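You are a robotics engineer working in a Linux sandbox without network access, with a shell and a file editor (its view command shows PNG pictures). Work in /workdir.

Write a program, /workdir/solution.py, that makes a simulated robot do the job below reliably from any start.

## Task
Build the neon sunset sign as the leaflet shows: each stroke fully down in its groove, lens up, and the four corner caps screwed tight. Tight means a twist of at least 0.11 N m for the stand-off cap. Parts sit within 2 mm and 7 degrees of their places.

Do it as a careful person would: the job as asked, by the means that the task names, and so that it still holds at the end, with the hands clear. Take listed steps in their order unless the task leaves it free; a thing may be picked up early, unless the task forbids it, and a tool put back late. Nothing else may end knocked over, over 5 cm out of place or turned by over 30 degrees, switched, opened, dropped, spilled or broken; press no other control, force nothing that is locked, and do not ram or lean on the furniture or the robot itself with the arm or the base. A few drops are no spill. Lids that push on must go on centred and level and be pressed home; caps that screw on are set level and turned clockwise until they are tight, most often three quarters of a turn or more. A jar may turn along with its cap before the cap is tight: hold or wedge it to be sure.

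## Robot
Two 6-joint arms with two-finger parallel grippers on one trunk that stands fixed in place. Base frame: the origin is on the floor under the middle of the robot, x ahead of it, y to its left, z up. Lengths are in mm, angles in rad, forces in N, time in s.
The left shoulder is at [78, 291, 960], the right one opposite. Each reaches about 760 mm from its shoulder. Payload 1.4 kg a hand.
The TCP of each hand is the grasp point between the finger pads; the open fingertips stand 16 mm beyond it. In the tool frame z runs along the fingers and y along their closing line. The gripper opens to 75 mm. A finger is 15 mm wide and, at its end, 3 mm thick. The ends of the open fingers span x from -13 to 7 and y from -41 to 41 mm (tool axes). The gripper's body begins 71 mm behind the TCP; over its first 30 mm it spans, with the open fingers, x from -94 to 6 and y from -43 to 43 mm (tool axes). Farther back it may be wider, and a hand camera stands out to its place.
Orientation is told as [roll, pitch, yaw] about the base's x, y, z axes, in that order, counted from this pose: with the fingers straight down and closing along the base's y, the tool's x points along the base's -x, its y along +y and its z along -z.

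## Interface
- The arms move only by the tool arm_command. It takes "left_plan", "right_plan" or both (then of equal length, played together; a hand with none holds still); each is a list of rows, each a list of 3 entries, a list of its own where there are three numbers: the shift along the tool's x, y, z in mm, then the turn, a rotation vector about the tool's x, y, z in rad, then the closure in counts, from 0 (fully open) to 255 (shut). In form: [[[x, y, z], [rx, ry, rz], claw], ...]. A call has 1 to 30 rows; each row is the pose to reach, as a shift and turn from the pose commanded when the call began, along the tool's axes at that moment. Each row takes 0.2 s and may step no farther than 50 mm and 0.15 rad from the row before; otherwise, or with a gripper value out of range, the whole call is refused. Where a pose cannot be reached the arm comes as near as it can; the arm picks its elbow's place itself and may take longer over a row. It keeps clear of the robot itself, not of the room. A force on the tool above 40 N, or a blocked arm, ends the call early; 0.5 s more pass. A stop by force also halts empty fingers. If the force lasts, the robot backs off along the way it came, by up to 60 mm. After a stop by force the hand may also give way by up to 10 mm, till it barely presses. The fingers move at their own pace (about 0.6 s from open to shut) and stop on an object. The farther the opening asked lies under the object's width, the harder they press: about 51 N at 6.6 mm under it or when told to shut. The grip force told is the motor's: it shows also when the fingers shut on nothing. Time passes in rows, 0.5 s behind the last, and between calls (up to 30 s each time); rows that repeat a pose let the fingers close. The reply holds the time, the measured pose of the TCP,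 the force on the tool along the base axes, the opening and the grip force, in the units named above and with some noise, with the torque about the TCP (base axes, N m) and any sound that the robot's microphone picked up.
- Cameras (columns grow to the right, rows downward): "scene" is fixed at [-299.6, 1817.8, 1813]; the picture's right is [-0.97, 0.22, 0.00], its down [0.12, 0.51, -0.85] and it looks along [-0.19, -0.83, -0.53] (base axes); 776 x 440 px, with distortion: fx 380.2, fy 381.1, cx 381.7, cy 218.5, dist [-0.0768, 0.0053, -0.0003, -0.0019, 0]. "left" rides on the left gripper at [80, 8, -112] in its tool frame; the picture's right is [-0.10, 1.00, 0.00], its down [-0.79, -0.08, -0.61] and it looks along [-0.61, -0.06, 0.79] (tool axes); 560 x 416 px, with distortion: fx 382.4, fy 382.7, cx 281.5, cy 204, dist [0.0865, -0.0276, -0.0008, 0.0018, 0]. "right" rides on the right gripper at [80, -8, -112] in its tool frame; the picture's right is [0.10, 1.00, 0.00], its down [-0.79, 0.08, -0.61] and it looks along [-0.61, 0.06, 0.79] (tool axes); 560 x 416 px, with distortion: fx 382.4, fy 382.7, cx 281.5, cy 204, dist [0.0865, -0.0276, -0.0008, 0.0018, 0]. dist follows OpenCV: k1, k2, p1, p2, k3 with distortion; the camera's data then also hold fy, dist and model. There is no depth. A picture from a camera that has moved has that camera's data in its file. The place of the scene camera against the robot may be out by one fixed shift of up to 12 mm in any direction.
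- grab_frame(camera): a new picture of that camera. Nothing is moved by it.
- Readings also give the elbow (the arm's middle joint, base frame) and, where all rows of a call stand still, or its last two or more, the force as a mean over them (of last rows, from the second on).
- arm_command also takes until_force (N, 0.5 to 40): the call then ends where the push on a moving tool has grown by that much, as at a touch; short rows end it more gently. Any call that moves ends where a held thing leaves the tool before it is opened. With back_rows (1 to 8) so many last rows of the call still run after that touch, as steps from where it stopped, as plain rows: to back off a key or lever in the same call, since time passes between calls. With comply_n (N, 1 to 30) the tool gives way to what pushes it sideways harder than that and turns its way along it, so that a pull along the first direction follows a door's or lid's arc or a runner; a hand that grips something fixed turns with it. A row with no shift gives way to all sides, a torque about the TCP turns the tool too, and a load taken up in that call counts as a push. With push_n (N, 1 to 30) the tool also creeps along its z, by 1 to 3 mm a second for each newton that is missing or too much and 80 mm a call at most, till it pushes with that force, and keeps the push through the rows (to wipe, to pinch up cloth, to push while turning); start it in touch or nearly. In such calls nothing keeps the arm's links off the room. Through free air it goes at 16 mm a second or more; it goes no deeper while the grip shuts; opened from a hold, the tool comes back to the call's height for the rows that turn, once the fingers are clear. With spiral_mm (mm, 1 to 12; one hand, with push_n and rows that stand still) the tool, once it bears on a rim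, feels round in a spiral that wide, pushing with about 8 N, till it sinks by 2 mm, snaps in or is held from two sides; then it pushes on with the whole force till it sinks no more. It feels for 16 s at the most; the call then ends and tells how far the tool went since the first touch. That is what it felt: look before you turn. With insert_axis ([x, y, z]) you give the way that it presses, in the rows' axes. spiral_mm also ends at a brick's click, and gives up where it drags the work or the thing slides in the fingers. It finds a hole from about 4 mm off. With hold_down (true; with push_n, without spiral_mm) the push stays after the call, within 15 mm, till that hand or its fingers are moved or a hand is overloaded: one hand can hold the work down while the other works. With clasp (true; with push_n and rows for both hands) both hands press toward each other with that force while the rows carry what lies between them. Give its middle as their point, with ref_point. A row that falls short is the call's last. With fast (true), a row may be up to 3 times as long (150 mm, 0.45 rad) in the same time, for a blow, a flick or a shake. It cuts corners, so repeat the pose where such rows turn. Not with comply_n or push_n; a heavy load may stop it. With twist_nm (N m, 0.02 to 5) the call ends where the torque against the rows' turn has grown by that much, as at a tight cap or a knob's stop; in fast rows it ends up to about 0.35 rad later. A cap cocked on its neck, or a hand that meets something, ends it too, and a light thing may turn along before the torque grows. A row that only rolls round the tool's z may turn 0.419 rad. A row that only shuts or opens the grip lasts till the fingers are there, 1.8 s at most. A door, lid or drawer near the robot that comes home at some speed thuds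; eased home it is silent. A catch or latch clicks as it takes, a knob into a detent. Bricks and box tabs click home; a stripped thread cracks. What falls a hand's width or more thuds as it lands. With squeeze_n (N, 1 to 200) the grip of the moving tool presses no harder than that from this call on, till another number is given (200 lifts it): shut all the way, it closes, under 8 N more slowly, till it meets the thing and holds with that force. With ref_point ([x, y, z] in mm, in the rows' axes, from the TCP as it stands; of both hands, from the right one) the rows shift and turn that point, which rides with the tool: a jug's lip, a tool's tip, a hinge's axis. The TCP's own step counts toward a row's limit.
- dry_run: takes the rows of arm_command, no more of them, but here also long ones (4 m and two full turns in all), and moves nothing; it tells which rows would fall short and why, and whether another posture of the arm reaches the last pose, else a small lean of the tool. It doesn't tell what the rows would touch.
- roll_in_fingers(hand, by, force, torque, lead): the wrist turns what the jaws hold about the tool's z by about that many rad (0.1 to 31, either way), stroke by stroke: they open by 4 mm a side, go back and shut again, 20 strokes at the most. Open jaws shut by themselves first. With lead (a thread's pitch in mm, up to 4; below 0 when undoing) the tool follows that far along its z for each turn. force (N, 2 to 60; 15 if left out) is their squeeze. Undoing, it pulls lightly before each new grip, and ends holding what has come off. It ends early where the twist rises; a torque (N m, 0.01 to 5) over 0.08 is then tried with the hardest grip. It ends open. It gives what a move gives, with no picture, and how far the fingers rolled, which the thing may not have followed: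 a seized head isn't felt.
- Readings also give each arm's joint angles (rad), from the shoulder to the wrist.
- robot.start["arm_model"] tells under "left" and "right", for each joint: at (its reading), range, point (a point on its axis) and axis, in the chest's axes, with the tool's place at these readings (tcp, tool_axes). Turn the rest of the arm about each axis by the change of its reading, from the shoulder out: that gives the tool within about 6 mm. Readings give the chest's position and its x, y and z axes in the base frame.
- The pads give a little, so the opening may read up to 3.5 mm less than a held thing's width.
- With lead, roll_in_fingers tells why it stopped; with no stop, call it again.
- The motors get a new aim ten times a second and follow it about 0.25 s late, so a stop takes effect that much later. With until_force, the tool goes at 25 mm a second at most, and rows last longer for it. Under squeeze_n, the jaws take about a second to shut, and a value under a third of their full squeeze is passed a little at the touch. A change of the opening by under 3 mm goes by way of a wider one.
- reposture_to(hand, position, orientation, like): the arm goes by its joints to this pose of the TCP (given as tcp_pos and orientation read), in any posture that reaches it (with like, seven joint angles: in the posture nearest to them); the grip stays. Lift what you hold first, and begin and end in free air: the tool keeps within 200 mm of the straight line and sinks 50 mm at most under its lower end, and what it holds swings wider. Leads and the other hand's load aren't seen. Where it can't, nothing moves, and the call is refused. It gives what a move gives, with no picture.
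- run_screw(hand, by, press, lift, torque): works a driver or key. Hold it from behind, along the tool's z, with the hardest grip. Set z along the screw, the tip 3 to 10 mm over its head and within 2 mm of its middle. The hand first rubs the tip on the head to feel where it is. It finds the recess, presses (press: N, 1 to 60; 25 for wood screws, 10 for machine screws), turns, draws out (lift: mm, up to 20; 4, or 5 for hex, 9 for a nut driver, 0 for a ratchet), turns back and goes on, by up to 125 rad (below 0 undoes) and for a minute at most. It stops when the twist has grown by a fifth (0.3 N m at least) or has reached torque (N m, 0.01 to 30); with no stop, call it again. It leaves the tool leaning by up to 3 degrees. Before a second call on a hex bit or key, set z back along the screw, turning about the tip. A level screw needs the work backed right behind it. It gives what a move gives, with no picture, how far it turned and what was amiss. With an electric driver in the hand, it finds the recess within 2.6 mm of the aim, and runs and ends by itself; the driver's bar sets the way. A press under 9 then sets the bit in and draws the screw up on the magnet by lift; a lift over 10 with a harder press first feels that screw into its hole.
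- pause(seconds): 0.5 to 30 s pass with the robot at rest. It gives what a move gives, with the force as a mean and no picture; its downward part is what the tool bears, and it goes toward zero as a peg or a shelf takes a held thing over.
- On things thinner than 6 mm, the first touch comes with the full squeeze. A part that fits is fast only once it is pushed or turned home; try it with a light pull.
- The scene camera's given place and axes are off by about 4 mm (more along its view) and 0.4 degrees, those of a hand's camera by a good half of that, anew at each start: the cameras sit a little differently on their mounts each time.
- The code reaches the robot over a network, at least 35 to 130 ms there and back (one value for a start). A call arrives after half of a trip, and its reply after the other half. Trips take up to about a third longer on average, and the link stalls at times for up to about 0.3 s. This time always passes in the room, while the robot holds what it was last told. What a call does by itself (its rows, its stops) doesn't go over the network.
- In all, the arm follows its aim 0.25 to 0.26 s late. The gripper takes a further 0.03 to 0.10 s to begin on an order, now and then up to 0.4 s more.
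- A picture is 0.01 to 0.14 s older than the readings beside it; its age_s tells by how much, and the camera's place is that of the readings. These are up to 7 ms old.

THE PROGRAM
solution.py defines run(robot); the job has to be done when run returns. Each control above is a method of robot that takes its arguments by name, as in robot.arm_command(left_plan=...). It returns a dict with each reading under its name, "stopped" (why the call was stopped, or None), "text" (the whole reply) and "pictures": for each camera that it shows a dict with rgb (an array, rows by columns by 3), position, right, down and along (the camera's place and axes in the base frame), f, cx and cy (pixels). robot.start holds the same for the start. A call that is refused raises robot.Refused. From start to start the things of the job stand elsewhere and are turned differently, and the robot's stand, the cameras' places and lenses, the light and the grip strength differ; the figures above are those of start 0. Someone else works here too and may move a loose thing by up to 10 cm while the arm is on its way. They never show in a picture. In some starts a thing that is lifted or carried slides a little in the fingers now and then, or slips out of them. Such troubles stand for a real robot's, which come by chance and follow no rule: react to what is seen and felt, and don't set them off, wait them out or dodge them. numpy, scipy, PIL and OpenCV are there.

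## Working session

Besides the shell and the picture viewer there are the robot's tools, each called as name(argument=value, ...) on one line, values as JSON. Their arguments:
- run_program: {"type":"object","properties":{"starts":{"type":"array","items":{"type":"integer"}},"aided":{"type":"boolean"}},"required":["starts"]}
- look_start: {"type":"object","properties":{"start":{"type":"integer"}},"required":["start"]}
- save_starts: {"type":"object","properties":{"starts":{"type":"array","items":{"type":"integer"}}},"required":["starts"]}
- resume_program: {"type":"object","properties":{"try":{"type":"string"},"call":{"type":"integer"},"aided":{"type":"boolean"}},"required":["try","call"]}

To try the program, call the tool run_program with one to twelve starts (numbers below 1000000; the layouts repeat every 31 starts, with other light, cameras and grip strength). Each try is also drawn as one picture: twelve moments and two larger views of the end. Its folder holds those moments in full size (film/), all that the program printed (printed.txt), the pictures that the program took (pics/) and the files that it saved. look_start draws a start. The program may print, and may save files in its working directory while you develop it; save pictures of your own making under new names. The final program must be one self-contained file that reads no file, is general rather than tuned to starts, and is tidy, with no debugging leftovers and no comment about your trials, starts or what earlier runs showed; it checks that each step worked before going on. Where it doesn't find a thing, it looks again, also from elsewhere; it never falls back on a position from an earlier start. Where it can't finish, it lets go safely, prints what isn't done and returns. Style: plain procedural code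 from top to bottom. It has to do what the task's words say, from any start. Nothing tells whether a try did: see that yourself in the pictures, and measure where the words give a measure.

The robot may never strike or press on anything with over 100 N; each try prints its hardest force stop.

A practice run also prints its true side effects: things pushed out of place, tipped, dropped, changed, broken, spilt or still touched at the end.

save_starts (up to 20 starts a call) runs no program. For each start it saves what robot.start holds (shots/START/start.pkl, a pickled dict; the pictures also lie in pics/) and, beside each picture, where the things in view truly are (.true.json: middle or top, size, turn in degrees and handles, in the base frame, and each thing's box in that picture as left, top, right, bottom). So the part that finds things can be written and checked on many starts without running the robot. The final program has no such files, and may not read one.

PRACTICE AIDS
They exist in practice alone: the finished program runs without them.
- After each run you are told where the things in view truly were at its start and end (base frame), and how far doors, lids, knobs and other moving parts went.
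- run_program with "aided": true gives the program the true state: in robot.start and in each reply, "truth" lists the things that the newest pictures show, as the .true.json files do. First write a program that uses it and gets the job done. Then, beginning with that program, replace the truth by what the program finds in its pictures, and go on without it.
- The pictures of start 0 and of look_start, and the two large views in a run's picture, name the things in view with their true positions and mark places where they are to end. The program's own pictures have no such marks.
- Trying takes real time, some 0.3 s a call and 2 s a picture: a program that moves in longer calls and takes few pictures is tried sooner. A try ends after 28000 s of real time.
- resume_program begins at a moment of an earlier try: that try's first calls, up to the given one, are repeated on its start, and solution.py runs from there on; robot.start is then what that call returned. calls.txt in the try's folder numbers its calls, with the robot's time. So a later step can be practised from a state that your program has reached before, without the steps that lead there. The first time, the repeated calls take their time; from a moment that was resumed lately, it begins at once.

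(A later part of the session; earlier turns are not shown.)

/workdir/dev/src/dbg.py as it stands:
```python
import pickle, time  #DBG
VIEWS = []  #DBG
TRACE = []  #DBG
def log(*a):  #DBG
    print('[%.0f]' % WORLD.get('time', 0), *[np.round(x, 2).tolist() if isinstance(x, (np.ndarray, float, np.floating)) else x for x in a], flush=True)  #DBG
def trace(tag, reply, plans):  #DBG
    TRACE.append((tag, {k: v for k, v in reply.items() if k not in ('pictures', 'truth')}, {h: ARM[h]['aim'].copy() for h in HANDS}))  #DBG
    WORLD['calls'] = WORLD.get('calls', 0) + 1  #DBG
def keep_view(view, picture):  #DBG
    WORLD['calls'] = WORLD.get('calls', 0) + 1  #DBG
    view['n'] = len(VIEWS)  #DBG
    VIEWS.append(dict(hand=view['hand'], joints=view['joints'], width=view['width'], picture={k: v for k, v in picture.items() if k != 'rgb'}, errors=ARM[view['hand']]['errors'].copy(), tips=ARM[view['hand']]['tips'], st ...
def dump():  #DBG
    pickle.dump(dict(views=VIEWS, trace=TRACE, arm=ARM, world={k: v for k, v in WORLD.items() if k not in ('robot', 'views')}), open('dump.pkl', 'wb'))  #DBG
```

```bash
cd /workdir/dev; ls -la . src; cat mk.sh; cat src/p1_geom.py
```

```text
.:
total 120
drwxr-xr-x 3 agent agent  4096 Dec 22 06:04 .
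drwxr-xr-x 7 agent agent  4096 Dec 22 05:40 ..
-rw-r--r-- 1 agent agent 12689 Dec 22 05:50 ba.pkl
-rw-r--r-- 1 agent agent  1711 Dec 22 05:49 ba.py
-rw-r--r-- 1 agent agent  5438 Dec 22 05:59 base0.py
-rw-r--r-- 1 agent agent  2901 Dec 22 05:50 board0.py
-rw-r--r-- 1 agent agent  1208 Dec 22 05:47 cam0.py
-rw-r--r-- 1 agent agent  3810 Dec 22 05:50 fitb.py
-rw-r--r-- 1 agent agent  2422 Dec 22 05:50 kerr.py
-rw-r--r-- 1 agent agent  1188 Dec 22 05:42 kin0.py
-rw-r--r-- 1 agent agent 29465 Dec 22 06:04 lib.py
-rwxr-xr-x 1 agent agent   178 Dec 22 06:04 mk.sh
-rw-r--r-- 1 agent agent 12107 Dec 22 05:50 poses0.pkl
-rw-r--r-- 1 agent agent  2675 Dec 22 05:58 reach.py
-rw-r--r-- 1 agent agent   739 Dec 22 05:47 sheet.py
drwxr-xr-x 2 agent agent  4096 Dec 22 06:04 src
-rw-r--r-- 1 agent agent  2520 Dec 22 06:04 x_survey.py

src:
total 44
drwxr-xr-x 2 agent agent  4096 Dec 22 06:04 .
drwxr-xr-x 3 agent agent  4096 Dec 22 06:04 ..
-rw-r--r-- 1 agent agent  1149 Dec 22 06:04 dbg.py
-rw-r--r-- 1 agent agent 12684 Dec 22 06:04 p1_geom.py
-rw-r--r-- 1 agent agent 11775 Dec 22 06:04 p2_board.py
-rw-r--r-- 1 agent agent  3857 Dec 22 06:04 p4_motion.py
#!/bin/bash
# usage: mk.sh main.py  -> builds solution.py and dev/lib.py
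cd /workdir/dev
cat src/p[1-7]_*.py src/dbg.py > lib.py
cat lib.py ${1:-src/p8_main.py} > ../solution.py
"""Builds the neon sunset sign: sixteen strokes into their grooves, then four screw caps.

The arms' readings are some degrees off, so the grooved board serves as a calibration
target.  Every grasp and every insertion is aimed with the hand's own camera and is
checked in a picture afterwards.  Lengths are in mm; poses are 4 x 4 matrices.
"""
import math

import cv2
import numpy as np
from scipy.ndimage import map_coordinates
from scipy.optimize import least_squares
from scipy.spatial.transform import Rotation

# ---------------------------------------------------------------- poses

FINGERS_DOWN = np.diag([-1.0, 1.0, -1.0])


def pose(place=(0, 0, 0), turn=(0, 0, 0)):
    """The pose with this place and this rotation vector."""
    T = np.eye(4)
    T[:3, :3] = cv2.Rodrigues(np.array(turn, float))[0]
    T[:3, 3] = place
    return T


def flat_pose(x, y, z, yaw):
    return pose((x, y, z), (0, 0, yaw))


def inverse(T):
    out = np.eye(4)
    out[:3, :3] = T[:3, :3].T
    out[:3, 3] = -T[:3, 3] @ T[:3, :3]
    return out


def apply(T, points):
    return np.asarray(points, float) @ T[:3, :3].T + T[:3, 3]


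def turn_of(T):
    return Rotation.from_matrix(T[:3, :3]).as_rotvec()


def yaw_of(T):
    return math.atan2(T[1, 0], T[0, 0])


def lean_of(T):
    """The angle in degrees between a pose's z axis and the upright."""
    return math.degrees(math.acos(np.clip(T[2, 2], -1, 1)))


def wrap(angle):
    return (angle + math.pi) % (2 * math.pi) - math.pi


def norm(vectors):
    return np.linalg.norm(vectors, axis=-1)


def unit(vectors):
    return vectors / (norm(vectors)[..., None] + 1e-9)


def shifted(T, shift):
    return pose(shift) @ T


def raised(T, height):
    return shifted(T, (0, 0, height))


def turned(T, turn, about):
    """The pose T turned by a rotation vector (base axes) about a point."""
    return pose(about, turn) @ pose(-np.asarray(about, float)) @ T


def blend(A, B, share):
    step = inverse(A) @ B
    return A @ pose(step[:3, 3] * share, turn_of(step) * share)


def tool_pose(tip, yaw, tilt, side=0.0):
    """The TCP's pose with the fingertips at tip, leaning by tilt toward the heading yaw."""
    T = pose(tip, (0, 0, yaw)) @ pose(turn=(0, -tilt, 0)) @ pose(turn=(side, 0, 0))
    T[:3, :3] = T[:3, :3] @ FINGERS_DOWN
    return T @ pose(-TIP)


# ---------------------------------------------------------------- the kit

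TABLE_Z = 740.0
BOARD_Z = 770.0
BOARD_HALF = np.array([170.0, 120.0])
GROOVE_DEPTH = 4.4
GROOVE_HALF_WIDTH = 4.5
STUDS = np.array([[-153.0, -103.0], [153.0, -103.0], [-153.0, 103.0], [153.0, 103.0]])
STUD_HEIGHT = 10.0
CAP_RADIUS, CAP_TOP_RADIUS, CAP_HEIGHT = 11.4, 9.5, 14.0
STROKE_HEIGHT = 15.0
PROFILE = np.array([[3.2, 0], [4, 1.3], [4, 11], [3.46, 13], [2, 14.46], [0, 15],
                    [-2, 14.46], [-3.46, 13], [-4, 11], [-4, 1.3], [-3.2, 0]])


def rounded(corners, radius):
    """A polyline with its corners rounded."""
    corners = np.array(corners, float)
    line = [corners[0]]
    for a, b, c in zip(corners, corners[1:], corners[2:]):
        u, v = unit(a - b), unit(c - b)
        half = math.acos(u @ v) / 2
        middle = b + unit(u + v) * radius / math.sin(half)
        first = b + u * radius / math.tan(half) - middle
        sweep = (2 * half - math.pi) * np.sign(u[0] * v[1] - u[1] * v[0])
        angles = math.atan2(first[1], first[0]) + np.linspace(0, sweep, 9)
        line += list(middle + radius * np.c_[np.cos(angles), np.sin(angles)])
    return np.array(line + [corners[-1]])


def wave(half_length, swing):
    x = np.linspace(-1, 1, 41)
    return np.c_[half_length * x, swing * np.sin(math.pi * x)]


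def arc(radius):
    angles = np.linspace(math.pi + 0.012, -0.012, 41)
    return radius * np.c_[np.cos(angles), np.sin(angles)]


# Each groove's middle line; its stroke is half a millimetre shorter at either end.
LINES = {
    'sun': arc(35.9),
    'ray': np.array([[-17.5, 0], [17.5, 0]]),
    'hull': rounded([[-13.3, 22.5], [0, 0], [64.05, 0], [81.2, 21.85]], 9.9),
    'mainsail': rounded([[0, 74.45], [0, 0], [53.95, 0], [21.75, 58.35]], 7.3),
    'jib': rounded([[40.25, 60.4], [0, 0], [38.45, 0]], 7.1),
    'long wave': wave(40.35, 4.85),
    'short wave': wave(28.35, 3.4),
    'gull': rounded([[-21.45, 16.2], [0, 0], [21.45, 16.2]], 9.3),
}
LINE_MIDDLES = {kind: (line.min(0) + line.max(0)) / 2 for kind, line in LINES.items()}
REVERSIBLE = ('ray', 'long wave', 'short wave')

# The grooves in the leaflet's order: kind, x, y and degrees in the board's frame.
GROOVES = [
    ('sun', -65.9, -20.0, 0.1),
    ('ray', -134.45, 2.3, 162), ('ray', -108.25, 38.35, 126), ('ray', -65.9, 52.05, 90),
    ('ray', -23.6, 38.3, 54), ('ray', 2.55, 2.3, 18),
    ('hull', 59.25, -35.0, 0.4), ('mainsail', 96.05, 8.0, 0), ('jib', 36.05, 8.0, 0),
    ('long wave', -99.8, -63.95, -0.35), ('long wave', 0.15, -63.95, -0.35),
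    ('long wave', 100.1, -63.95, -0.35),
    ('short wave', -49.95, -97.95, -0.45), ('short wave', 49.95, -97.95, -0.45),
    ('gull', -110.65, 79.2, 8.1), ('gull', 6.5, 77.2, -10.0),
]


def line_length(kind):
    return norm(np.diff(LINES[kind], axis=0)).sum()


def along_line(kind, distances):
    """Points and tangents at these distances along a stroke, about the stroke's middle."""
    line = LINES[kind] - LINE_MIDDLES[kind]
    run = np.r_[0, np.cumsum(norm(np.diff(line, axis=0)))]

    def at(d):
        return np.c_[np.interp(d, run, line[:, 0]), np.interp(d, run, line[:, 1])]

    return at(distances), unit(at(distances + 1.0) - at(distances - 1.0))


def seat_of(groove):
    """The pose, in the board's frame, of a stroke that is fully down in this groove."""
    kind, x, y, degrees = GROOVES[groove]
    return flat_pose(x, y, -GROOVE_DEPTH, math.radians(degrees)) @ pose((*LINE_MIDDLES[kind], 0))


def stroke_mesh(kind):
    """Rings of surface points along a stroke; the stroke's foot is at z = 0."""
    length = line_length(kind)
    points, tangents = along_line(kind, np.linspace(0.5, length - 0.5, int(length / 2.5)))
    across = tangents[:, ::-1] * [-1, 1]
    flat = points[:, None] + across[:, None] * PROFILE[None, :, :1]
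    return np.dstack([flat, np.broadcast_to(PROFILE[:, 1], flat.shape[:2])])


def board_edges():
    """Points, outward normals and groove numbers (-1: the rim) of the board's edges."""
    points, normals, owners = [], [], []
    for groove, (kind, *_) in enumerate(GROOVES):
        length, seat = line_length(kind), seat_of(groove)
        middle, tangents = along_line(kind, np.linspace(2, length - 2, int(length / 3)))
        across = tangents[:, ::-1] * [-1, 1]
        ends, outward = along_line(kind, np.array([0, length]))
        outward = outward * [[-1], [1]]
        beside = 1.3 * outward[:, ::-1] * [-1, 1]
        local = np.vstack([middle + GROOVE_HALF_WIDTH * across, middle - GROOVE_HALF_WIDTH * across,
                           ends + beside, ends - beside])
        points.append(local @ seat[:2, :2].T + seat[:2, 3])
        normals.append(np.vstack([across, -across, outward, outward]) @ seat[:2, :2].T)
        owners += [groove] * len(local)
    run = np.linspace(-0.97, 0.97, 40)[:, None]
    for normal in np.array([[1.0, 0], [-1, 0], [0, 1], [0, -1]]):
        points.append((normal + run * normal[::-1]) * BOARD_HALF)
        normals.append(np.tile(normal, (len(run), 1)))
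        owners += [-1] * len(run)
    return np.vstack(points), np.vstack(normals), np.array(owners)


MESHES = {kind: stroke_mesh(kind) for kind in LINES}
EDGE_POINTS, EDGE_NORMALS, EDGE_OWNERS = board_edges()

# ---------------------------------------------------------------- the arms

HANDS = ('left', 'right')
SIDE = {'left': 1, 'right': -1}
OTHER = {'left': 'right', 'right': 'left'}
SHOULDER = {hand: np.array([60.0, 300.0 * SIDE[hand], 960.0]) for hand in HANDS}
UPPER_ARM, FOREARM, FOREARM_BEND = 264.0, math.hypot(245, 60), math.atan2(60, 245)
SHOULDER_REACH, WRIST_DROP = 20.0, 74.0
WRIST_IN_TOOL = np.array([-44.0, 0.0, -166.3])
JOINT_LOW = np.array([-2.58, -1.535, 0.035, -1.535, 0.035, -2.059])
JOINT_HIGH = np.array([3.01, 2.059, 3.054, 1.535, 3.106, 2.059])
TIP = np.array([0.0, 0.0, 16.0])
FULL_OPENING = 75.0


def camera_mount(hand):
    T = pose((79.6, 7.8 * SIDE[hand], -112.2))
    ahead = unit(np.array([-0.6092, -0.0597 * SIDE[hand], 0.7907]))
    right = np.array([-0.0975 * SIDE[hand], 0.9952, 0.0])
    right = unit(right - ahead * (ahead @ right))
    T[:3, :3] = np.c_[right, np.cross(ahead, right), ahead]
    return T


MOUNT = {hand: camera_mount(hand) for hand in HANDS}


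def forward(hand, joints):
    """The TCP's pose(s) at these joint angles."""
    q, s = np.asarray(joints, float), SIDE[hand]
    heading, elbow = -s * q[..., 0], q[..., 1] + q[..., 2] - FOREARM_BEND
    pitch = q[..., 1] + q[..., 2] + q[..., 3] - math.pi
    out = (SHOULDER_REACH + UPPER_ARM * np.sin(q[..., 1]) + FOREARM * np.sin(elbow)
           - WRIST_DROP * np.sin(pitch))
    up = UPPER_ARM * np.cos(q[..., 1]) + FOREARM * np.cos(elbow) - WRIST_DROP * np.cos(pitch)
    wrist = np.stack([pitch, s * (q[..., 4] - math.pi / 2), s * q[..., 5]], -1)
    axes = (Rotation.from_rotvec(heading[..., None] * [0, 0, 1])
            * Rotation.from_euler('YXZ', wrist)).as_matrix() @ FINGERS_DOWN
    T = np.zeros(q.shape[:-1] + (4, 4))
    T[..., :3, :3], T[..., 3, 3] = axes, 1
    T[..., :3, 3] = (SHOULDER[hand] + np.stack([out * np.cos(heading), out * np.sin(heading), up], -1)
                     - axes @ WRIST_IN_TOOL)
    return T


def backward(hand, T):
    """The joint angles for the TCP's pose(s); out of reach, the elbow comes out straight."""
    s, axes = SIDE[hand], T[..., :3, :3] @ FINGERS_DOWN
    wrist = T[..., :3, 3] + T[..., :3, :3] @ WRIST_IN_TOOL - SHOULDER[hand]
    heading = np.arctan2(wrist[..., 1], wrist[..., 0])
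    cos, sin = np.cos(heading)[..., None], np.sin(heading)[..., None]
    ahead = cos * axes[..., 0, :] + sin * axes[..., 1, :]
    beside = cos * axes[..., 1, :] - sin * axes[..., 0, :]
    pitch = np.arctan2(ahead[..., 2], axes[..., 2, 2])
    out = np.hypot(wrist[..., 0], wrist[..., 1]) - SHOULDER_REACH + WRIST_DROP * np.sin(pitch)
    up = wrist[..., 2] + WRIST_DROP * np.cos(pitch)
    span = np.hypot(out, up)
    at_shoulder = (UPPER_ARM ** 2 + span ** 2 - FOREARM ** 2) / (2 * UPPER_ARM * span)
    at_elbow = (UPPER_ARM ** 2 + FOREARM ** 2 - span ** 2) / (2 * UPPER_ARM * FOREARM)
    shoulder = math.pi / 2 - np.arctan2(up, out) - np.arccos(np.clip(at_shoulder, -1, 1))
    elbow = math.pi + FOREARM_BEND - np.arccos(np.clip(at_elbow, -1, 1))
    return np.stack([-s * heading, shoulder, elbow, pitch - shoulder - elbow + math.pi,
                     math.pi / 2 - s * np.arcsin(np.clip(beside[..., 2], -1, 1)),
                     s * np.arctan2(beside[..., 0], beside[..., 1])], -1)


# ---------------------------------------------------------------- what is known

# An arm's errors: six joint offsets, its shoulder's shift, its camera's shift and turn, its sag.
ERROR_SPREAD = np.r_[np.radians([2, 2, 2, 4, 4, 6]), [2, 2, 2], [2.5, 2.5, 2.5],
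                     np.radians([0.3, 0.3, 0.3]), np.radians([0.5, 0.5, 0.3])]

ARM = {}
WORLD = {}


def joint_errors(errors, joints):
    """How far the joints truly stand from their readings."""
    q = np.asarray(joints, float)
    forearm = np.sin(q[..., 1] + q[..., 2] - FOREARM_BEND)
    wrist = np.sin(q[..., 1] + q[..., 2] + q[..., 3])
    off = np.zeros(q.shape) + errors[:6]
    off[..., 1] += errors[15] * (np.sin(q[..., 1]) - 0.6)
    off[..., 2] += errors[16] * (forearm - 0.85)
    off[..., 3] += errors[17] * (wrist - 0.3)
    return off


def true_pose(hand, joints, errors=None):
    """Where the TCP truly is at these joint readings."""
    errors = ARM[hand]['errors'] if errors is None else errors
    T = forward(hand, joints + joint_errors(errors, joints))
    T[..., :3, 3] += errors[6:9]
    return T


def readings_for(hand, T):
    """The joint readings at which the TCP truly has the pose(s) T."""
    errors = ARM[hand]['errors']
    joints = backward(hand, shifted(T, -errors[6:9]))
    return joints - joint_errors(errors, joints)


def true_mount(hand, errors=None):
    errors = ARM[hand]['errors'] if errors is None else errors
    return shifted(MOUNT[hand], errors[9:12]) @ pose(turn=errors[12:15])


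def ease(hand, T):
    """The room, in rad, that the joints have at the pose(s) T; below 0 it is out of reach."""
    joints = readings_for(hand, T)
    room = np.minimum(joints - JOINT_LOW, JOINT_HIGH - joints).min(-1)
    elbow = np.minimum(joints[..., 2], backward(hand, shifted(T, -ARM[hand]['errors'][6:9]))[..., 2])
    return np.minimum(np.minimum(room - 0.05, (elbow - 0.48) / 2), (2.75 - elbow) / 2)
```

```bash
cd /workdir/dev; cat src/p2_board.py
```

```text
# ---------------------------------------------------------------- pictures

def make_view(hand, picture, joints, width):
    """A hand camera's picture with its lens and with the camera's pose by the calibration."""
    rgb = np.ascontiguousarray(picture['rgb'])
    view = {
        'hand': hand, 'joints': joints, 'width': width, 'rgb': rgb,
        'smooth': cv2.GaussianBlur(rgb.astype(np.float32), (0, 0), 0.6),
        'lens': np.array([[picture['f'], 0, picture['cx']],
                          [0, picture.get('fy', picture['f']), picture['cy']], [0, 0, 1]]),
        'dist': np.array(picture.get('dist', np.zeros(5)), float),
        'camera': true_pose(hand, joints) @ true_mount(hand),
    }
    view['free'] = free_of_hand(view)
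    return view


def to_pixels(view, points):
    """The pixels of points that are given in the camera's frame."""
    depth = np.maximum(points[..., 2], 1e-3)
    x, y = points[..., 0] / depth, points[..., 1] / depth
    k1, k2, p1, p2, k3 = view['dist']
    r2 = np.minimum(x * x + y * y, 2.0)
    radial = 1 + r2 * (k1 + r2 * (k2 + r2 * k3))
    x, y = np.clip(x, -5, 5), np.clip(y, -5, 5)
    lens = view['lens']
    return np.stack([lens[0, 0] * (x * radial + 2 * p1 * x * y + p2 * (r2 + 2 * x * x)) + lens[0, 2],
                     lens[1, 1] * (y * radial + p1 * (r2 + 2 * y * y) + 2 * p2 * x * y) + lens[1, 2]], -1)


def project(view, points, camera=None):
    return to_pixels(view, apply(inverse(view['camera'] if camera is None else camera), points))


def on_level(view, pixels, height):
    """Where the lines of sight through these pixels meet the level at this height."""
    flat = cv2.undistortPoints(np.asarray(pixels, float).reshape(-1, 1, 2), view['lens'], view['dist'])
    sight = np.c_[flat[:, 0], np.ones(len(flat))] @ view['camera'][:3, :3].T
    eye = view['camera'][:3, 3]
    return eye + sight * ((height - eye[2]) / np.minimum(sight[:, 2], -1e-3))[:, None]


def at_pixels(mask, pixels):
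    """A mask's values at these pixels; False outside of the picture."""
    x, y = np.rint(pixels[..., 0]).astype(int), np.rint(pixels[..., 1]).astype(int)
    inside = (x >= 0) & (y >= 0) & (x < mask.shape[1]) & (y < mask.shape[0])
    return inside & (mask[np.clip(y, 0, mask.shape[0] - 1), np.clip(x, 0, mask.shape[1] - 1)] > 0)


def sample(image, pixels):
    """A picture's values at a two-dimensional array of pixels."""
    pixels = pixels.astype(np.float32)
    return cv2.remap(image, pixels[..., 0], pixels[..., 1], cv2.INTER_LINEAR, borderMode=cv2.BORDER_REPLICATE)


def fill_hull(mask, pixels):
    cv2.fillConvexPoly(mask, cv2.convexHull(np.int32(np.rint(pixels * 16))), 1, shift=4)


# A finger's cross-sections from its tip back: z, front x, back x, thickness.
FINGER = np.array([[16, 3.5, -7, 3.0], [-3, 4.5, -19, 5.5], [-18, 5, -30, 10.0], [-45, 5.5, -55, 17.5],
                   [-62, 6, -80, 21.0], [-72, 6, -94, 21.0]])
BODY_ROW = 320


def finger_points(width, side):
    return np.array([[[x, side * (width / 2 + y), z] for x in (front, back) for y in (0, thick)]
                     for z, front, back, thick in FINGER])


def free_of_hand(view):
    """The pixels that the hand itself doesn't hide."""
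    hidden = np.zeros(view['rgb'].shape[:2], np.uint8)
    for side in (1, -1):
        pixels = project(view, finger_points(view['width'], side), true_mount(view['hand']))
        for near, far in zip(pixels, pixels[1:]):
            fill_hull(hidden, np.vstack([near, far]))
    hidden[BODY_ROW:] = 1
    margin = 7 if ARM[view['hand']]['tips'] is not None else 21
    free = 1 - cv2.dilate(hidden, np.ones((margin, margin), np.uint8))
    free[:2], free[:, :2], free[:, -2:] = 0, 0, 0
    return free


def peaks(strength, offsets, reach):
    """For each row of edge strengths the offset of the best edge, and that edge's strength."""
    best = np.argmax(strength * np.exp(-0.5 * (offsets / reach) ** 2), 1)
    inner = (best > 0) & (best < len(offsets) - 1)
    best, rows = np.clip(best, 1, len(offsets) - 2), np.arange(len(best))
    before, top, after = strength[rows, best - 1], strength[rows, best], strength[rows, best + 1]
    fine = np.clip(0.5 * (before - after) / np.minimum(before - 2 * top + after, -1e-6), -1, 1)
    return offsets[best] + fine * (offsets[1] - offsets[0]), top * inner


def robust_step(jacobian, misses, scale, stiffness=0.0, pull=0.0):
    """A least-squares step that disregards outliers, and the information behind it."""
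    step = np.zeros(jacobian.shape[1])
    for _ in range(5):
        weights = 1 / (1 + ((misses + jacobian @ step) / scale) ** 2)
        information = jacobian.T @ (weights[:, None] * jacobian)
        step = -np.linalg.solve(information + stiffness + 1e-6 * np.eye(len(step)),
                                jacobian.T @ (weights * misses) + pull)
    return step, information


def edge_jacobian(view, relative, points, normals):
    """How pixels move along their normals as the points' frame shifts and turns in itself."""
    base = to_pixels(view, apply(relative, points))
    steps = np.diag([0.1] * 3 + [0.001] * 3)
    moved = [to_pixels(view, apply(relative @ pose(s[:3], s[3:]), points)) for s in steps]
    return np.stack([((m - base) * normals).sum(1) / s.sum() for m, s in zip(moved, steps)], 1)


# ---------------------------------------------------------------- the board

def measure_board(view, relative, reach, free):
    """Board edges in the picture: their points, pixel normals and how far off they lie."""
    eye = inverse(relative)[:3, 3]
    slope = ((eye[:2] - EDGE_POINTS) * EDGE_NORMALS).sum(1) / eye[2]
    groove = EDGE_OWNERS >= 0
    # Of a groove's bright floor the near rim and the far wall's foot are seen.
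    points = np.c_[EDGE_POINTS, np.where(groove & (slope < 0), -GROOVE_DEPTH, 0.0)]
    seen = np.where(groove, np.abs(slope) * GROOVE_DEPTH < 2 * GROOVE_HALF_WIDTH - 2.5, slope < 0)
    seen &= ~np.isin(EDGE_OWNERS, list(WORLD['filled'])) & (apply(relative, points)[:, 2] > 30)
    pixels = to_pixels(view, apply(relative, points))
    seen &= at_pixels(free, pixels)
    if seen.sum() < 20:
        return None
    points, pixels, outward = points[seen], pixels[seen], np.c_[EDGE_NORMALS[seen], np.zeros(seen.sum())]
    tangents = to_pixels(view, apply(relative, points + np.cross(outward, [0, 0, 0.5]))) - pixels
    normals = unit(tangents[:, ::-1] * [1, -1])
    normals *= np.sign(((to_pixels(view, apply(relative, points + 0.5 * outward)) - pixels) * normals).sum(1))[:, None]
    offsets = np.arange(-reach - 1, reach + 1.01, 0.5)
    profile = sample(view['smooth'], pixels[:, None] + normals[:, None] * offsets[:, None]).mean(2)
    fall = (profile[:, :-2] - profile[:, 2:]) * np.where(groove[seen], 1, -1)[:, None]
    off, strength = peaks(fall, offsets[1:-1], reach)
    found = strength > 5
    return points[found], normals[found], off[found], seen.sum()


def fit_board(view, relative, reaches=(8, 5, 3, 2, 2), free=None):
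    """Refines the board's pose in the camera's frame; None where it isn't seen."""
    free = view['free'] if free is None else free
    for reach in reaches:
        edges = measure_board(view, relative, reach, free)
        if edges is None or len(edges[0]) < 20:
            return None
        points, normals, off, tried = edges
        jacobian = edge_jacobian(view, relative, points, normals)
        step, information = robust_step(jacobian, -off, reach / 5, np.diag([0.002] * 3 + [100.0] * 3))
        relative = relative @ pose(step[:3], step[3:])
    hits = int((np.abs(jacobian @ step - off) < 0.7).sum())
    return {'relative': relative, 'information': information, 'hits': hits, 'share': hits / tried}


def groove_template(yaw):
    image = np.zeros((140, 140), np.float32)
    for groove, (kind, *_) in enumerate(GROOVES):
        if groove not in WORLD['filled']:
            line = apply(pose(turn=(0, 0, yaw)) @ seat_of(groove), MESHES[kind][:, 5])[:, :2]
            cv2.polylines(image, [np.int32((line + 210) / 3 * 8)], False, 1, 2, shift=3)
    image = cv2.GaussianBlur(image, (0, 0), 1.2)
    return image - cv2.GaussianBlur(image, (0, 0), 4)


def search_board(view, middle, span, yaws):
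    """Looks for the grooves' pattern within span of a place, at these yaws."""
    run = np.arange(-span - 210, span + 210, 3.0)
    x, y = np.meshgrid(middle[0] + run, middle[1] + run)
    pixels = project(view, np.dstack([x, y, np.full_like(x, BOARD_Z)]))
    above = sample(view['smooth'], pixels).min(2)
    ground = cv2.morphologyEx(above, cv2.MORPH_OPEN, np.ones((6, 6), np.uint8))
    ridges = np.clip((above - ground) / (ground + 10), 0, 0.8) * at_pixels(view['free'], pixels)
    guesses = []
    for yaw in yaws:
        _, score, _, (col, row) = cv2.minMaxLoc(
            cv2.matchTemplate(ridges.astype(np.float32), groove_template(yaw), cv2.TM_CCORR))
        guesses.append((score, x[0, col] + 210, y[row, 0] + 210, yaw))
    fits = [fit_board(view, inverse(view['camera']) @ flat_pose(x, y, BOARD_Z, yaw), (12, 10, 8, 6, 4, 3, 2, 2))
            for _, x, y, yaw in sorted(guesses, reverse=True)[:6]]
    return max(filter(sound_fit, fits), key=lambda fit: fit['hits'], default=None)


def sound_fit(fit):
    return fit is not None and fit['hits'] >= 60 and fit['share'] > 0.5


# ---------------------------------------------------------------- calibration

def record_board(view, fit):
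    """Keeps a sight of the board for the calibration."""
    at_tip = fit['relative'] @ np.eye(4)
    middle = apply(inverse(at_tip) @ inverse(MOUNT[view['hand']]), TIP)
    carry = np.eye(6)
    carry[:3, 3:] = -np.cross(np.eye(3), middle)
    spread = (carry @ np.linalg.inv(fit['information'] / 0.5 ** 2 + 1e-6 * np.eye(6)) @ carry.T
              + np.diag([0.6 ** 2] * 3 + [0.002 ** 2] * 3))
    WORLD['sights'].append({'hand': view['hand'], 'joints': view['joints'], 'stand': len(WORLD['stands']) - 1,
                            'relative': fit['relative'] @ pose(middle), 'middle': middle,
                            'whiten': np.linalg.inv(np.linalg.cholesky(spread))})


def calibrate():
    """Fits both arms' errors and the board's stands to all sights of the board."""
    count = len(ERROR_SPREAD)
    groups = []
    for k, hand in enumerate(HANDS):
        sights = [sight for sight in WORLD['sights'] if sight['hand'] == hand]
        if sights:
            groups.append((k, hand, {key: np.array([sight[key] for sight in sights]) for key in sights[0]}))

    def misses(x):
        boards = np.array([np.linalg.inv(flat_pose(sx, sy, BOARD_Z, yaw / 200))
                           for sx, sy, yaw in x[2 * count:].reshape(-1, 3)])
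        out = [x[:2 * count]]
        for k, hand, s in groups:
            errors = x[k * count:(k + 1) * count] * ERROR_SPREAD
            gap = boards[s['stand']] @ true_pose(hand, s['joints'], errors) @ true_mount(hand, errors) @ s['relative']
            miss = np.c_[gap[:, :3, 3] - s['middle'], Rotation.from_matrix(gap[:, :3, :3]).as_rotvec()]
            miss = np.einsum('nij,nj->ni', s['whiten'], miss)
            out.append((miss / (1 + (miss ** 2).sum(1, keepdims=True) / 40) ** 0.25).ravel())
            if ARM[hand]['tips'] is not None:
                out.append((errors[9:12] - ARM[hand]['tips']) / 0.3)
        return np.concatenate(out)

    start = np.r_[ARM['left']['errors'] / ERROR_SPREAD, ARM['right']['errors'] / ERROR_SPREAD,
                  (np.array(WORLD['stands']) * [1, 1, 200]).ravel()]
    x = least_squares(misses, start, max_nfev=8).x
    for k, hand in enumerate(HANDS):
        ARM[hand]['errors'] = x[k * count:(k + 1) * count] * ERROR_SPREAD
    WORLD['stands'] = list(x[2 * count:].reshape(-1, 3) / [1, 1, 200])


def board_pose():
    x, y, yaw = WORLD['stands'][-1]
    return flat_pose(x, y, BOARD_Z, yaw)
```

```bash
cd /workdir/dev; cat src/p4_motion.py src/dbg.py x_survey.py sheet.py reach.py
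```

```text
# ---------------------------------------------------------------- moving

SHUT = 255


def claw_for(width):
    return int(round(SHUT * (1 - width / FULL_OPENING)))


def take_readings(reply):
    for hand in HANDS:
        T = pose(reply[hand + '_tcp_pos'])
        T[:3, :3] = Rotation.from_euler('xyz', reply[hand + '_orientation']).as_matrix() @ FINGERS_DOWN
        ARM[hand].update(read=T, joints=backward(hand, T), width=reply[hand + '_width'],
                         force=np.array(reply[hand + '_force']),
                         torque=np.array(reply[hand + '_wrist_torque']))
    WORLD['time'] = reply['t']  #DBG


def begin(robot):
    WORLD.clear()
    WORLD.update(robot=robot, stands=[], sights=[], filled=set())
    for hand in HANDS:
        ARM[hand] = {'errors': np.zeros(len(ERROR_SPREAD)), 'tips': None, 'claw': 0}
    take_readings(robot.start)
    for hand in HANDS:
        ARM[hand]['aim'] = ARM[hand]['read']


def tool(hand):
    """Where the TCP is."""
    return true_pose(hand, ARM[hand]['joints'])


def aim(hand):
    """Where the TCP was last told to be."""
    return true_pose(hand, backward(hand, ARM[hand]['aim']))


def within_a_row(A, B):
    step = inverse(A) @ B
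    return max(norm(step[:3, 3]) / 48, norm(turn_of(step)) / 0.135)


def drive(paths, claw=None, **options):
    """Plays a list of true poses for one hand or for both; True where it ran to its end."""
    aims = {hand: [ARM[hand]['aim']] + list(forward(hand, readings_for(hand, np.array(path))))
            for hand, path in paths.items()}
    rows = {hand: [] for hand in paths}
    for k in range(len(next(iter(paths.values())))):
        count = max(1, math.ceil(max(within_a_row(*path[k:k + 2]) for path in aims.values())))
        for hand, path in aims.items():
            rows[hand] += [blend(path[k], path[k + 1], (i + 1) / count) for i in range(count)]
    while any(rows.values()):
        steps = {hand: [inverse(ARM[hand]['aim']) @ T for T in rows[hand][:30]] for hand in rows}
        count = min(next((i for i, step in enumerate(path) if norm(turn_of(step)) > 1.5), len(path))
                    for path in steps.values())
        plans = {}
        for hand in rows:
            ARM[hand]['claw'] = ARM[hand]['claw'] if claw is None else claw
            plans[hand + '_plan'] = [[step[:3, 3].tolist(), turn_of(step).tolist(), ARM[hand]['claw']]
                                     for step in steps[hand][:count]]
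            ARM[hand]['aim'], rows[hand] = rows[hand][count - 1], rows[hand][count:]
        reply = WORLD['robot'].arm_command(**plans, **options)
        take_readings(reply)
        trace('drive', reply, plans)  #DBG
        if reply['stopped'] or 'out of reach' in reply['text']:
            log('STOPPED', reply['stopped'], [l for l in reply['text'].split('\n') if 'out of reach' in l])  #DBG
            for hand in rows:
                ARM[hand].update(aim=ARM[hand]['read'], adrift=True)
            return False
    return True


def look(hand):
    """A new view from this hand's camera."""
    picture = WORLD['robot'].grab_frame(camera=hand)['pictures'][hand]
    view = make_view(hand, picture, ARM[hand]['joints'], ARM[hand]['width'])
    keep_view(view, picture)  #DBG
    return view


def swing(hand, start, end):
    """Poses along the joints' own way from start to end, nowhere lower than the straight line."""
    first, last = readings_for(hand, start), readings_for(hand, end)
    fine = true_pose(hand, first + np.linspace(0, 1, 11)[:, None] * (last - first))
    count = math.ceil(10.5 * max(within_a_row(A, B) for A, B in zip(fine, fine[1:])) + 1e-6)
    shares = np.linspace(0, 1, count + 1)[1:]
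    path = true_pose(hand, first + shares[:, None] * (last - first))
    path[:, 2, 3] = np.maximum(path[:, 2, 3], start[2, 3] + shares * (end[2, 3] - start[2, 3]))
    return list(path)

import pickle, time  #DBG
VIEWS = []  #DBG
TRACE = []  #DBG
def log(*a):  #DBG
    print('[%.0f]' % WORLD.get('time', 0), *[np.round(x, 2).tolist() if isinstance(x, (np.ndarray, float, np.floating)) else x for x in a], flush=True)  #DBG
def trace(tag, reply, plans):  #DBG
    TRACE.append((tag, {k: v for k, v in reply.items() if k not in ('pictures', 'truth')}, {h: ARM[h]['aim'].copy() for h in HANDS}))  #DBG
    WORLD['calls'] = WORLD.get('calls', 0) + 1  #DBG
def keep_view(view, picture):  #DBG
    WORLD['calls'] = WORLD.get('calls', 0) + 1  #DBG
    view['n'] = len(VIEWS)  #DBG
    VIEWS.append(dict(hand=view['hand'], joints=view['joints'], width=view['width'], picture={k: v for k, v in picture.items() if k != 'rgb'}, errors=ARM[view['hand']]['errors'].copy(), tips=ARM[view['hand']]['tips'], stands=list(WORLD['stands']), filled=set(WORLD['filled']), time=WORLD['time'], call=WORLD['calls'], note=WORLD.get('note'), held=ARM[view['hand']].get('held')))  #DBG
def dump():  #DBG
    pickle.dump(dict(views=VIEWS, trace=TRACE, arm=ARM, world={k: v for k, v in WORLD.items() if k not in ('robot', 'views')}), open('dump.pkl', 'wb'))  #DBG
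def view_pose(hand, point, distance, roll, tilt, side=0.0):
    heading = math.atan2(point[1] - SHOULDER[hand][1], point[0] - SHOULDER[hand][0])
    T = pose(turn=(0, 0, heading)) @ pose(turn=(0, -math.radians(tilt), 0)) @ pose(turn=(math.radians(side), 0, 0)) @ pose(turn=(0, 0, math.radians(roll)))
    T[:3, :3] = T[:3, :3] @ FINGERS_DOWN
    sight = T[:3, :3] @ [-math.sin(0.5), 0, math.cos(0.5)]
    return shifted(T, np.array(point) - sight * distance - T[:3, :3] @ MOUNT[hand][:3, 3])
def goto(hand, T, claw=None):
    if ease(hand, T) < 0 or T[0,3]>600: log('unreachable', T[:3,3]); return False
    p = swing(hand, aim(hand), T)
    return drive({hand: p + p[-1:] * 2}, claw)
def park(hand):
    goto(hand, tool_pose((230, 430 * SIDE[hand], 950), 0.6 * SIDE[hand], 0))
def see_board(view):
    if WORLD['stands']:
        x, y, yaw = WORLD['stands'][-1]
        fit = search_board(view, (x, y), 60, yaw + np.radians(np.arange(-15, 16, 3)))
    else:
        fit = search_board(view, (480, -20), 240, np.radians(np.arange(0, 360, 4)))
        if fit:
            T = view['camera'] @ fit['relative']
            WORLD['stands'].append(np.array([T[0, 3], T[1, 3], yaw_of(T)]))
    if fit:
        record_board(view, fit); calibrate()
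        log('board', view['hand'], fit['hits'], fit['share'], WORLD['stands'][-1] * [1, 1, 57.3])
    else: log('no board')
def run(robot):
    t0=time.time()
    begin(robot)
    for hand in HANDS: park(hand)
    for hand in HANDS:
        s = SIDE[hand]
        goto(hand, view_pose(hand, (480, 0, 770), 380, 0, 0), SHUT); see_board(look(hand))
        B = board_pose()[:3, 3]
        for d, roll, tilt, side, dx,dy in [(300,-90,25,0,0,40),(200,-45,15,-15,-40,60),(200,0,35,0,30,-60),(220,20,-5,0,-60,80),(300,45,20,15,0,0),(220,95,20,0,0,60),(190,-20,10,0,-50,100)]:
            if goto(hand, view_pose(hand, B + [dx, dy * s, 0], d, roll, tilt, side)): see_board(look(hand))
        for x, y, d, roll, tilt in [(300, 80, 330, 0, -12), (300, 330, 330, 0, -12), (380, 520, 330, 0, -5), (560, 480, 350, 0, 5), (680, 420, 330, 0, 15), (680, 230, 330, 0, 15), (660, 50, 330, 0, 18)]:
            if goto(hand, view_pose(hand, (x, y * s, 740), d, roll, tilt)): look(hand)
        for x,y in [(350,200),(400,300),(400,400)]:
            goto(hand, view_pose(hand, (x, y * s, 740), 260, 0, 0), 0); look(hand)
        drive({hand:[aim(hand)]*3},claw_for(8)); look(hand)
        park(hand)
        log(hand, ARM[hand]['errors'] / ERROR_SPREAD)
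    log('real',time.time()-t0)
    dump()
import cv2,numpy as np,sys
def sheet(ims,cols,out='/tmp/a.png',scale=1.0):
    ims=[cv2.resize(i,None,fx=scale,fy=scale,interpolation=cv2.INTER_AREA if scale<1 else cv2.INTER_CUBIC) for i in ims]
    H=max(i.shape[0] for i in ims); W=max(i.shape[1] for i in ims)
    ims=[cv2.copyMakeBorder(i,0,H-i.shape[0],0,W-i.shape[1],0) for i in ims]
    while len(ims)%cols: ims.append(ims[0]*0)
    cv2.imwrite(out,np.vstack([np.hstack(ims[i:i+cols]) for i in range(0,len(ims),cols)]))
if __name__=='__main__':
    cols=int(sys.argv[1]); sc=float(sys.argv[2])
    ims=[]
    for f in sys.argv[3:]:
        i=cv2.imread(f).copy(); cv2.putText(i,f.split('/')[-1][:-4],(5,i.shape[0]-8),0,0.6,(0,255,255),2); ims.append(i)
    sheet(ims,cols,scale=sc)
from board0 import *
import json
m,_=pickle.load(open('ba.pkl','rb'))
def ikv(h,p,R):
    s=SIDE[h]
    w=p+R@np.array([-44,0,-166.3])-np.array([60,300*s,960])
    az=np.arctan2(w[...,1],w[...,0]); c,sn=np.cos(az)[...,None],np.sin(az)[...,None]
    A=R@R0; r0=c*A[...,0,:]+sn*A[...,1,:]; r1=-sn*A[...,0,:]+c*A[...,1,:]; r2=A[...,2,:]
    pitch=np.arctan2(r0[...,2],r2[...,2]); b=-np.arcsin(np.clip(r1[...,2],-1,1)); roll=np.arctan2(r1[...,0],r1[...,1])
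    r=np.hypot(w[...,0],w[...,1])-20+74*np.sin(pitch); z=w[...,2]+74*np.cos(pitch); d=np.hypot(r,z)
    ca=np.clip((L1*L1+d*d-L2*L2)/(2*L1*d),-1,1); cb=np.clip((L1*L1+L2*L2-d*d)/(2*L1*L2),-1,1)
    q2=np.pi/2-np.arctan2(z,r)-np.arccos(ca); q3=np.pi-np.arccos(cb)+A2
    return np.stack([-s*az,q2,q3,pitch-q2-q3+np.pi,np.pi/2+s*b,s*roll],-1)
def okv(q): return ((q>QLO+.12)&(q<QHI-.12)).all(-1)&(q[...,2]>0.6)
TH=np.array([0,5,-5,10,-10,15,-15,20,-20,25,-25,30,-30,35,-35,40,45,50])
def need(kind,x,y,a,z):
    L=line(kind,m['s'][kind]); n={'ray':3}.get(kind,13); f=.3 if kind=='ray' else .12
    C,T=resample(L,n,f,1-f); C=C@ex([0,0,a])[:2,:2].T+[x,y]; ps=np.arctan2(T[:,1],T[:,0])+a
    if kind in('ray',): C=np.vstack([C,[[x,y]]]); ps=np.r_[ps,a+np.pi/2]
    C=np.vstack([C,C]); ps=np.r_[ps,ps+np.pi]
    Rz=Rot.from_euler('z',ps).as_matrix(); Rt=Rot.from_euler('y',-np.radians(TH)).as_matrix()@R0
    R=Rz[:,None]@Rt[None]; p=np.c_[C,0*ps+z+6][:,None]-R[...,2]*14
    ok=np.any([okv(ikv(h,p,R)) for h in SIDE],0).any(0)
    return abs(TH[ok][0]) if ok.any() else 99
KN={'neon sun':'sun','neon ray':'ray','neon hull':'hull','neon mainsail':'main','neon jib':'jib','long neon wave':'long','short neon wave':'short','neon gull':'gull'}
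def truth(s):
    th={}
    for c in ['scene','left','right']:
        for t in json.load(open(f'../shots/{s}/pics/000_{c}.true.json'))['things']: th[(t['name'],tuple(t['centre']))]=t
    return list(th.values())
def grooves(bx,by,ya):
    R=ex([0,0,ya])[:2,:2]
    out=[need(k,*(R@[x,y]+[bx,by]),a+ya,766) for k,x,y,a in m['g']]
    d=[min(np.hypot(*(R@[153*i,103*j]+[bx-60,by-300*s])) for s in(1,-1)) for i in(1,-1) for j in(1,-1)]
    return out,np.round(sorted(d)[2:])
if __name__=='__main__':
  for s in range(31):
    T=truth(s); b=[t for t in T if 'board' in t['name']][0]; ya=np.radians(b['yaw'])
    g,d=grooves(*b['centre'][:2],ya)
    pr=[]
    for t in T:
        if t['name'] in KN:
            k=KN[t['name']]; L=line(k,m['s'][k]); mid=(L.min(0)+L.max(0))/2; a=np.radians(t['yaw'])
            n=need(k,*(np.array(t['centre'][:2])-ex([0,0,a])[:2,:2]@mid),a,740)
            if n>40: pr.append(f"{k}{n}")
    print(s,b['centre'][:2],' '.join('%2d'%v for v in g),d,'|',*pr)
```

```bash
cd /workdir; ls runs runs/006_start0 runs/006_start0/pics | head -80; cd dev; python sheet.py 3 0.9 ../start0/pics/000_scene.png ../start0/pics/000_left.png ../start0/pics/000_right.png
```

```text
runs:
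002_start1
004_start0
005_start0
006_start0
007_start0
008_start0
009_start1
009_start11
009_start12
009_start17
009_start19
009_start25

runs/006_start0:
calls.txt
film
film.png
log.pkl
pics
printed.txt
solution.py

runs/006_start0/pics:
000_left.json
000_left.png
000_right.json
000_right.png
000_scene.json
000_scene.png
005_right.json
005_right.png
008_right.json
008_right.png
012_right.json
012_right.png
016_right.json
016_right.png
022_right.json
022_right.png
026_right.json
026_right.png
028_right.json
028_right.png
031_right.json
031_right.png
033_right.json
033_right.png
035_right.json
035_right.png
038_right.json
038_right.png
040_right.json
040_right.png
042_right.json
042_right.png
```

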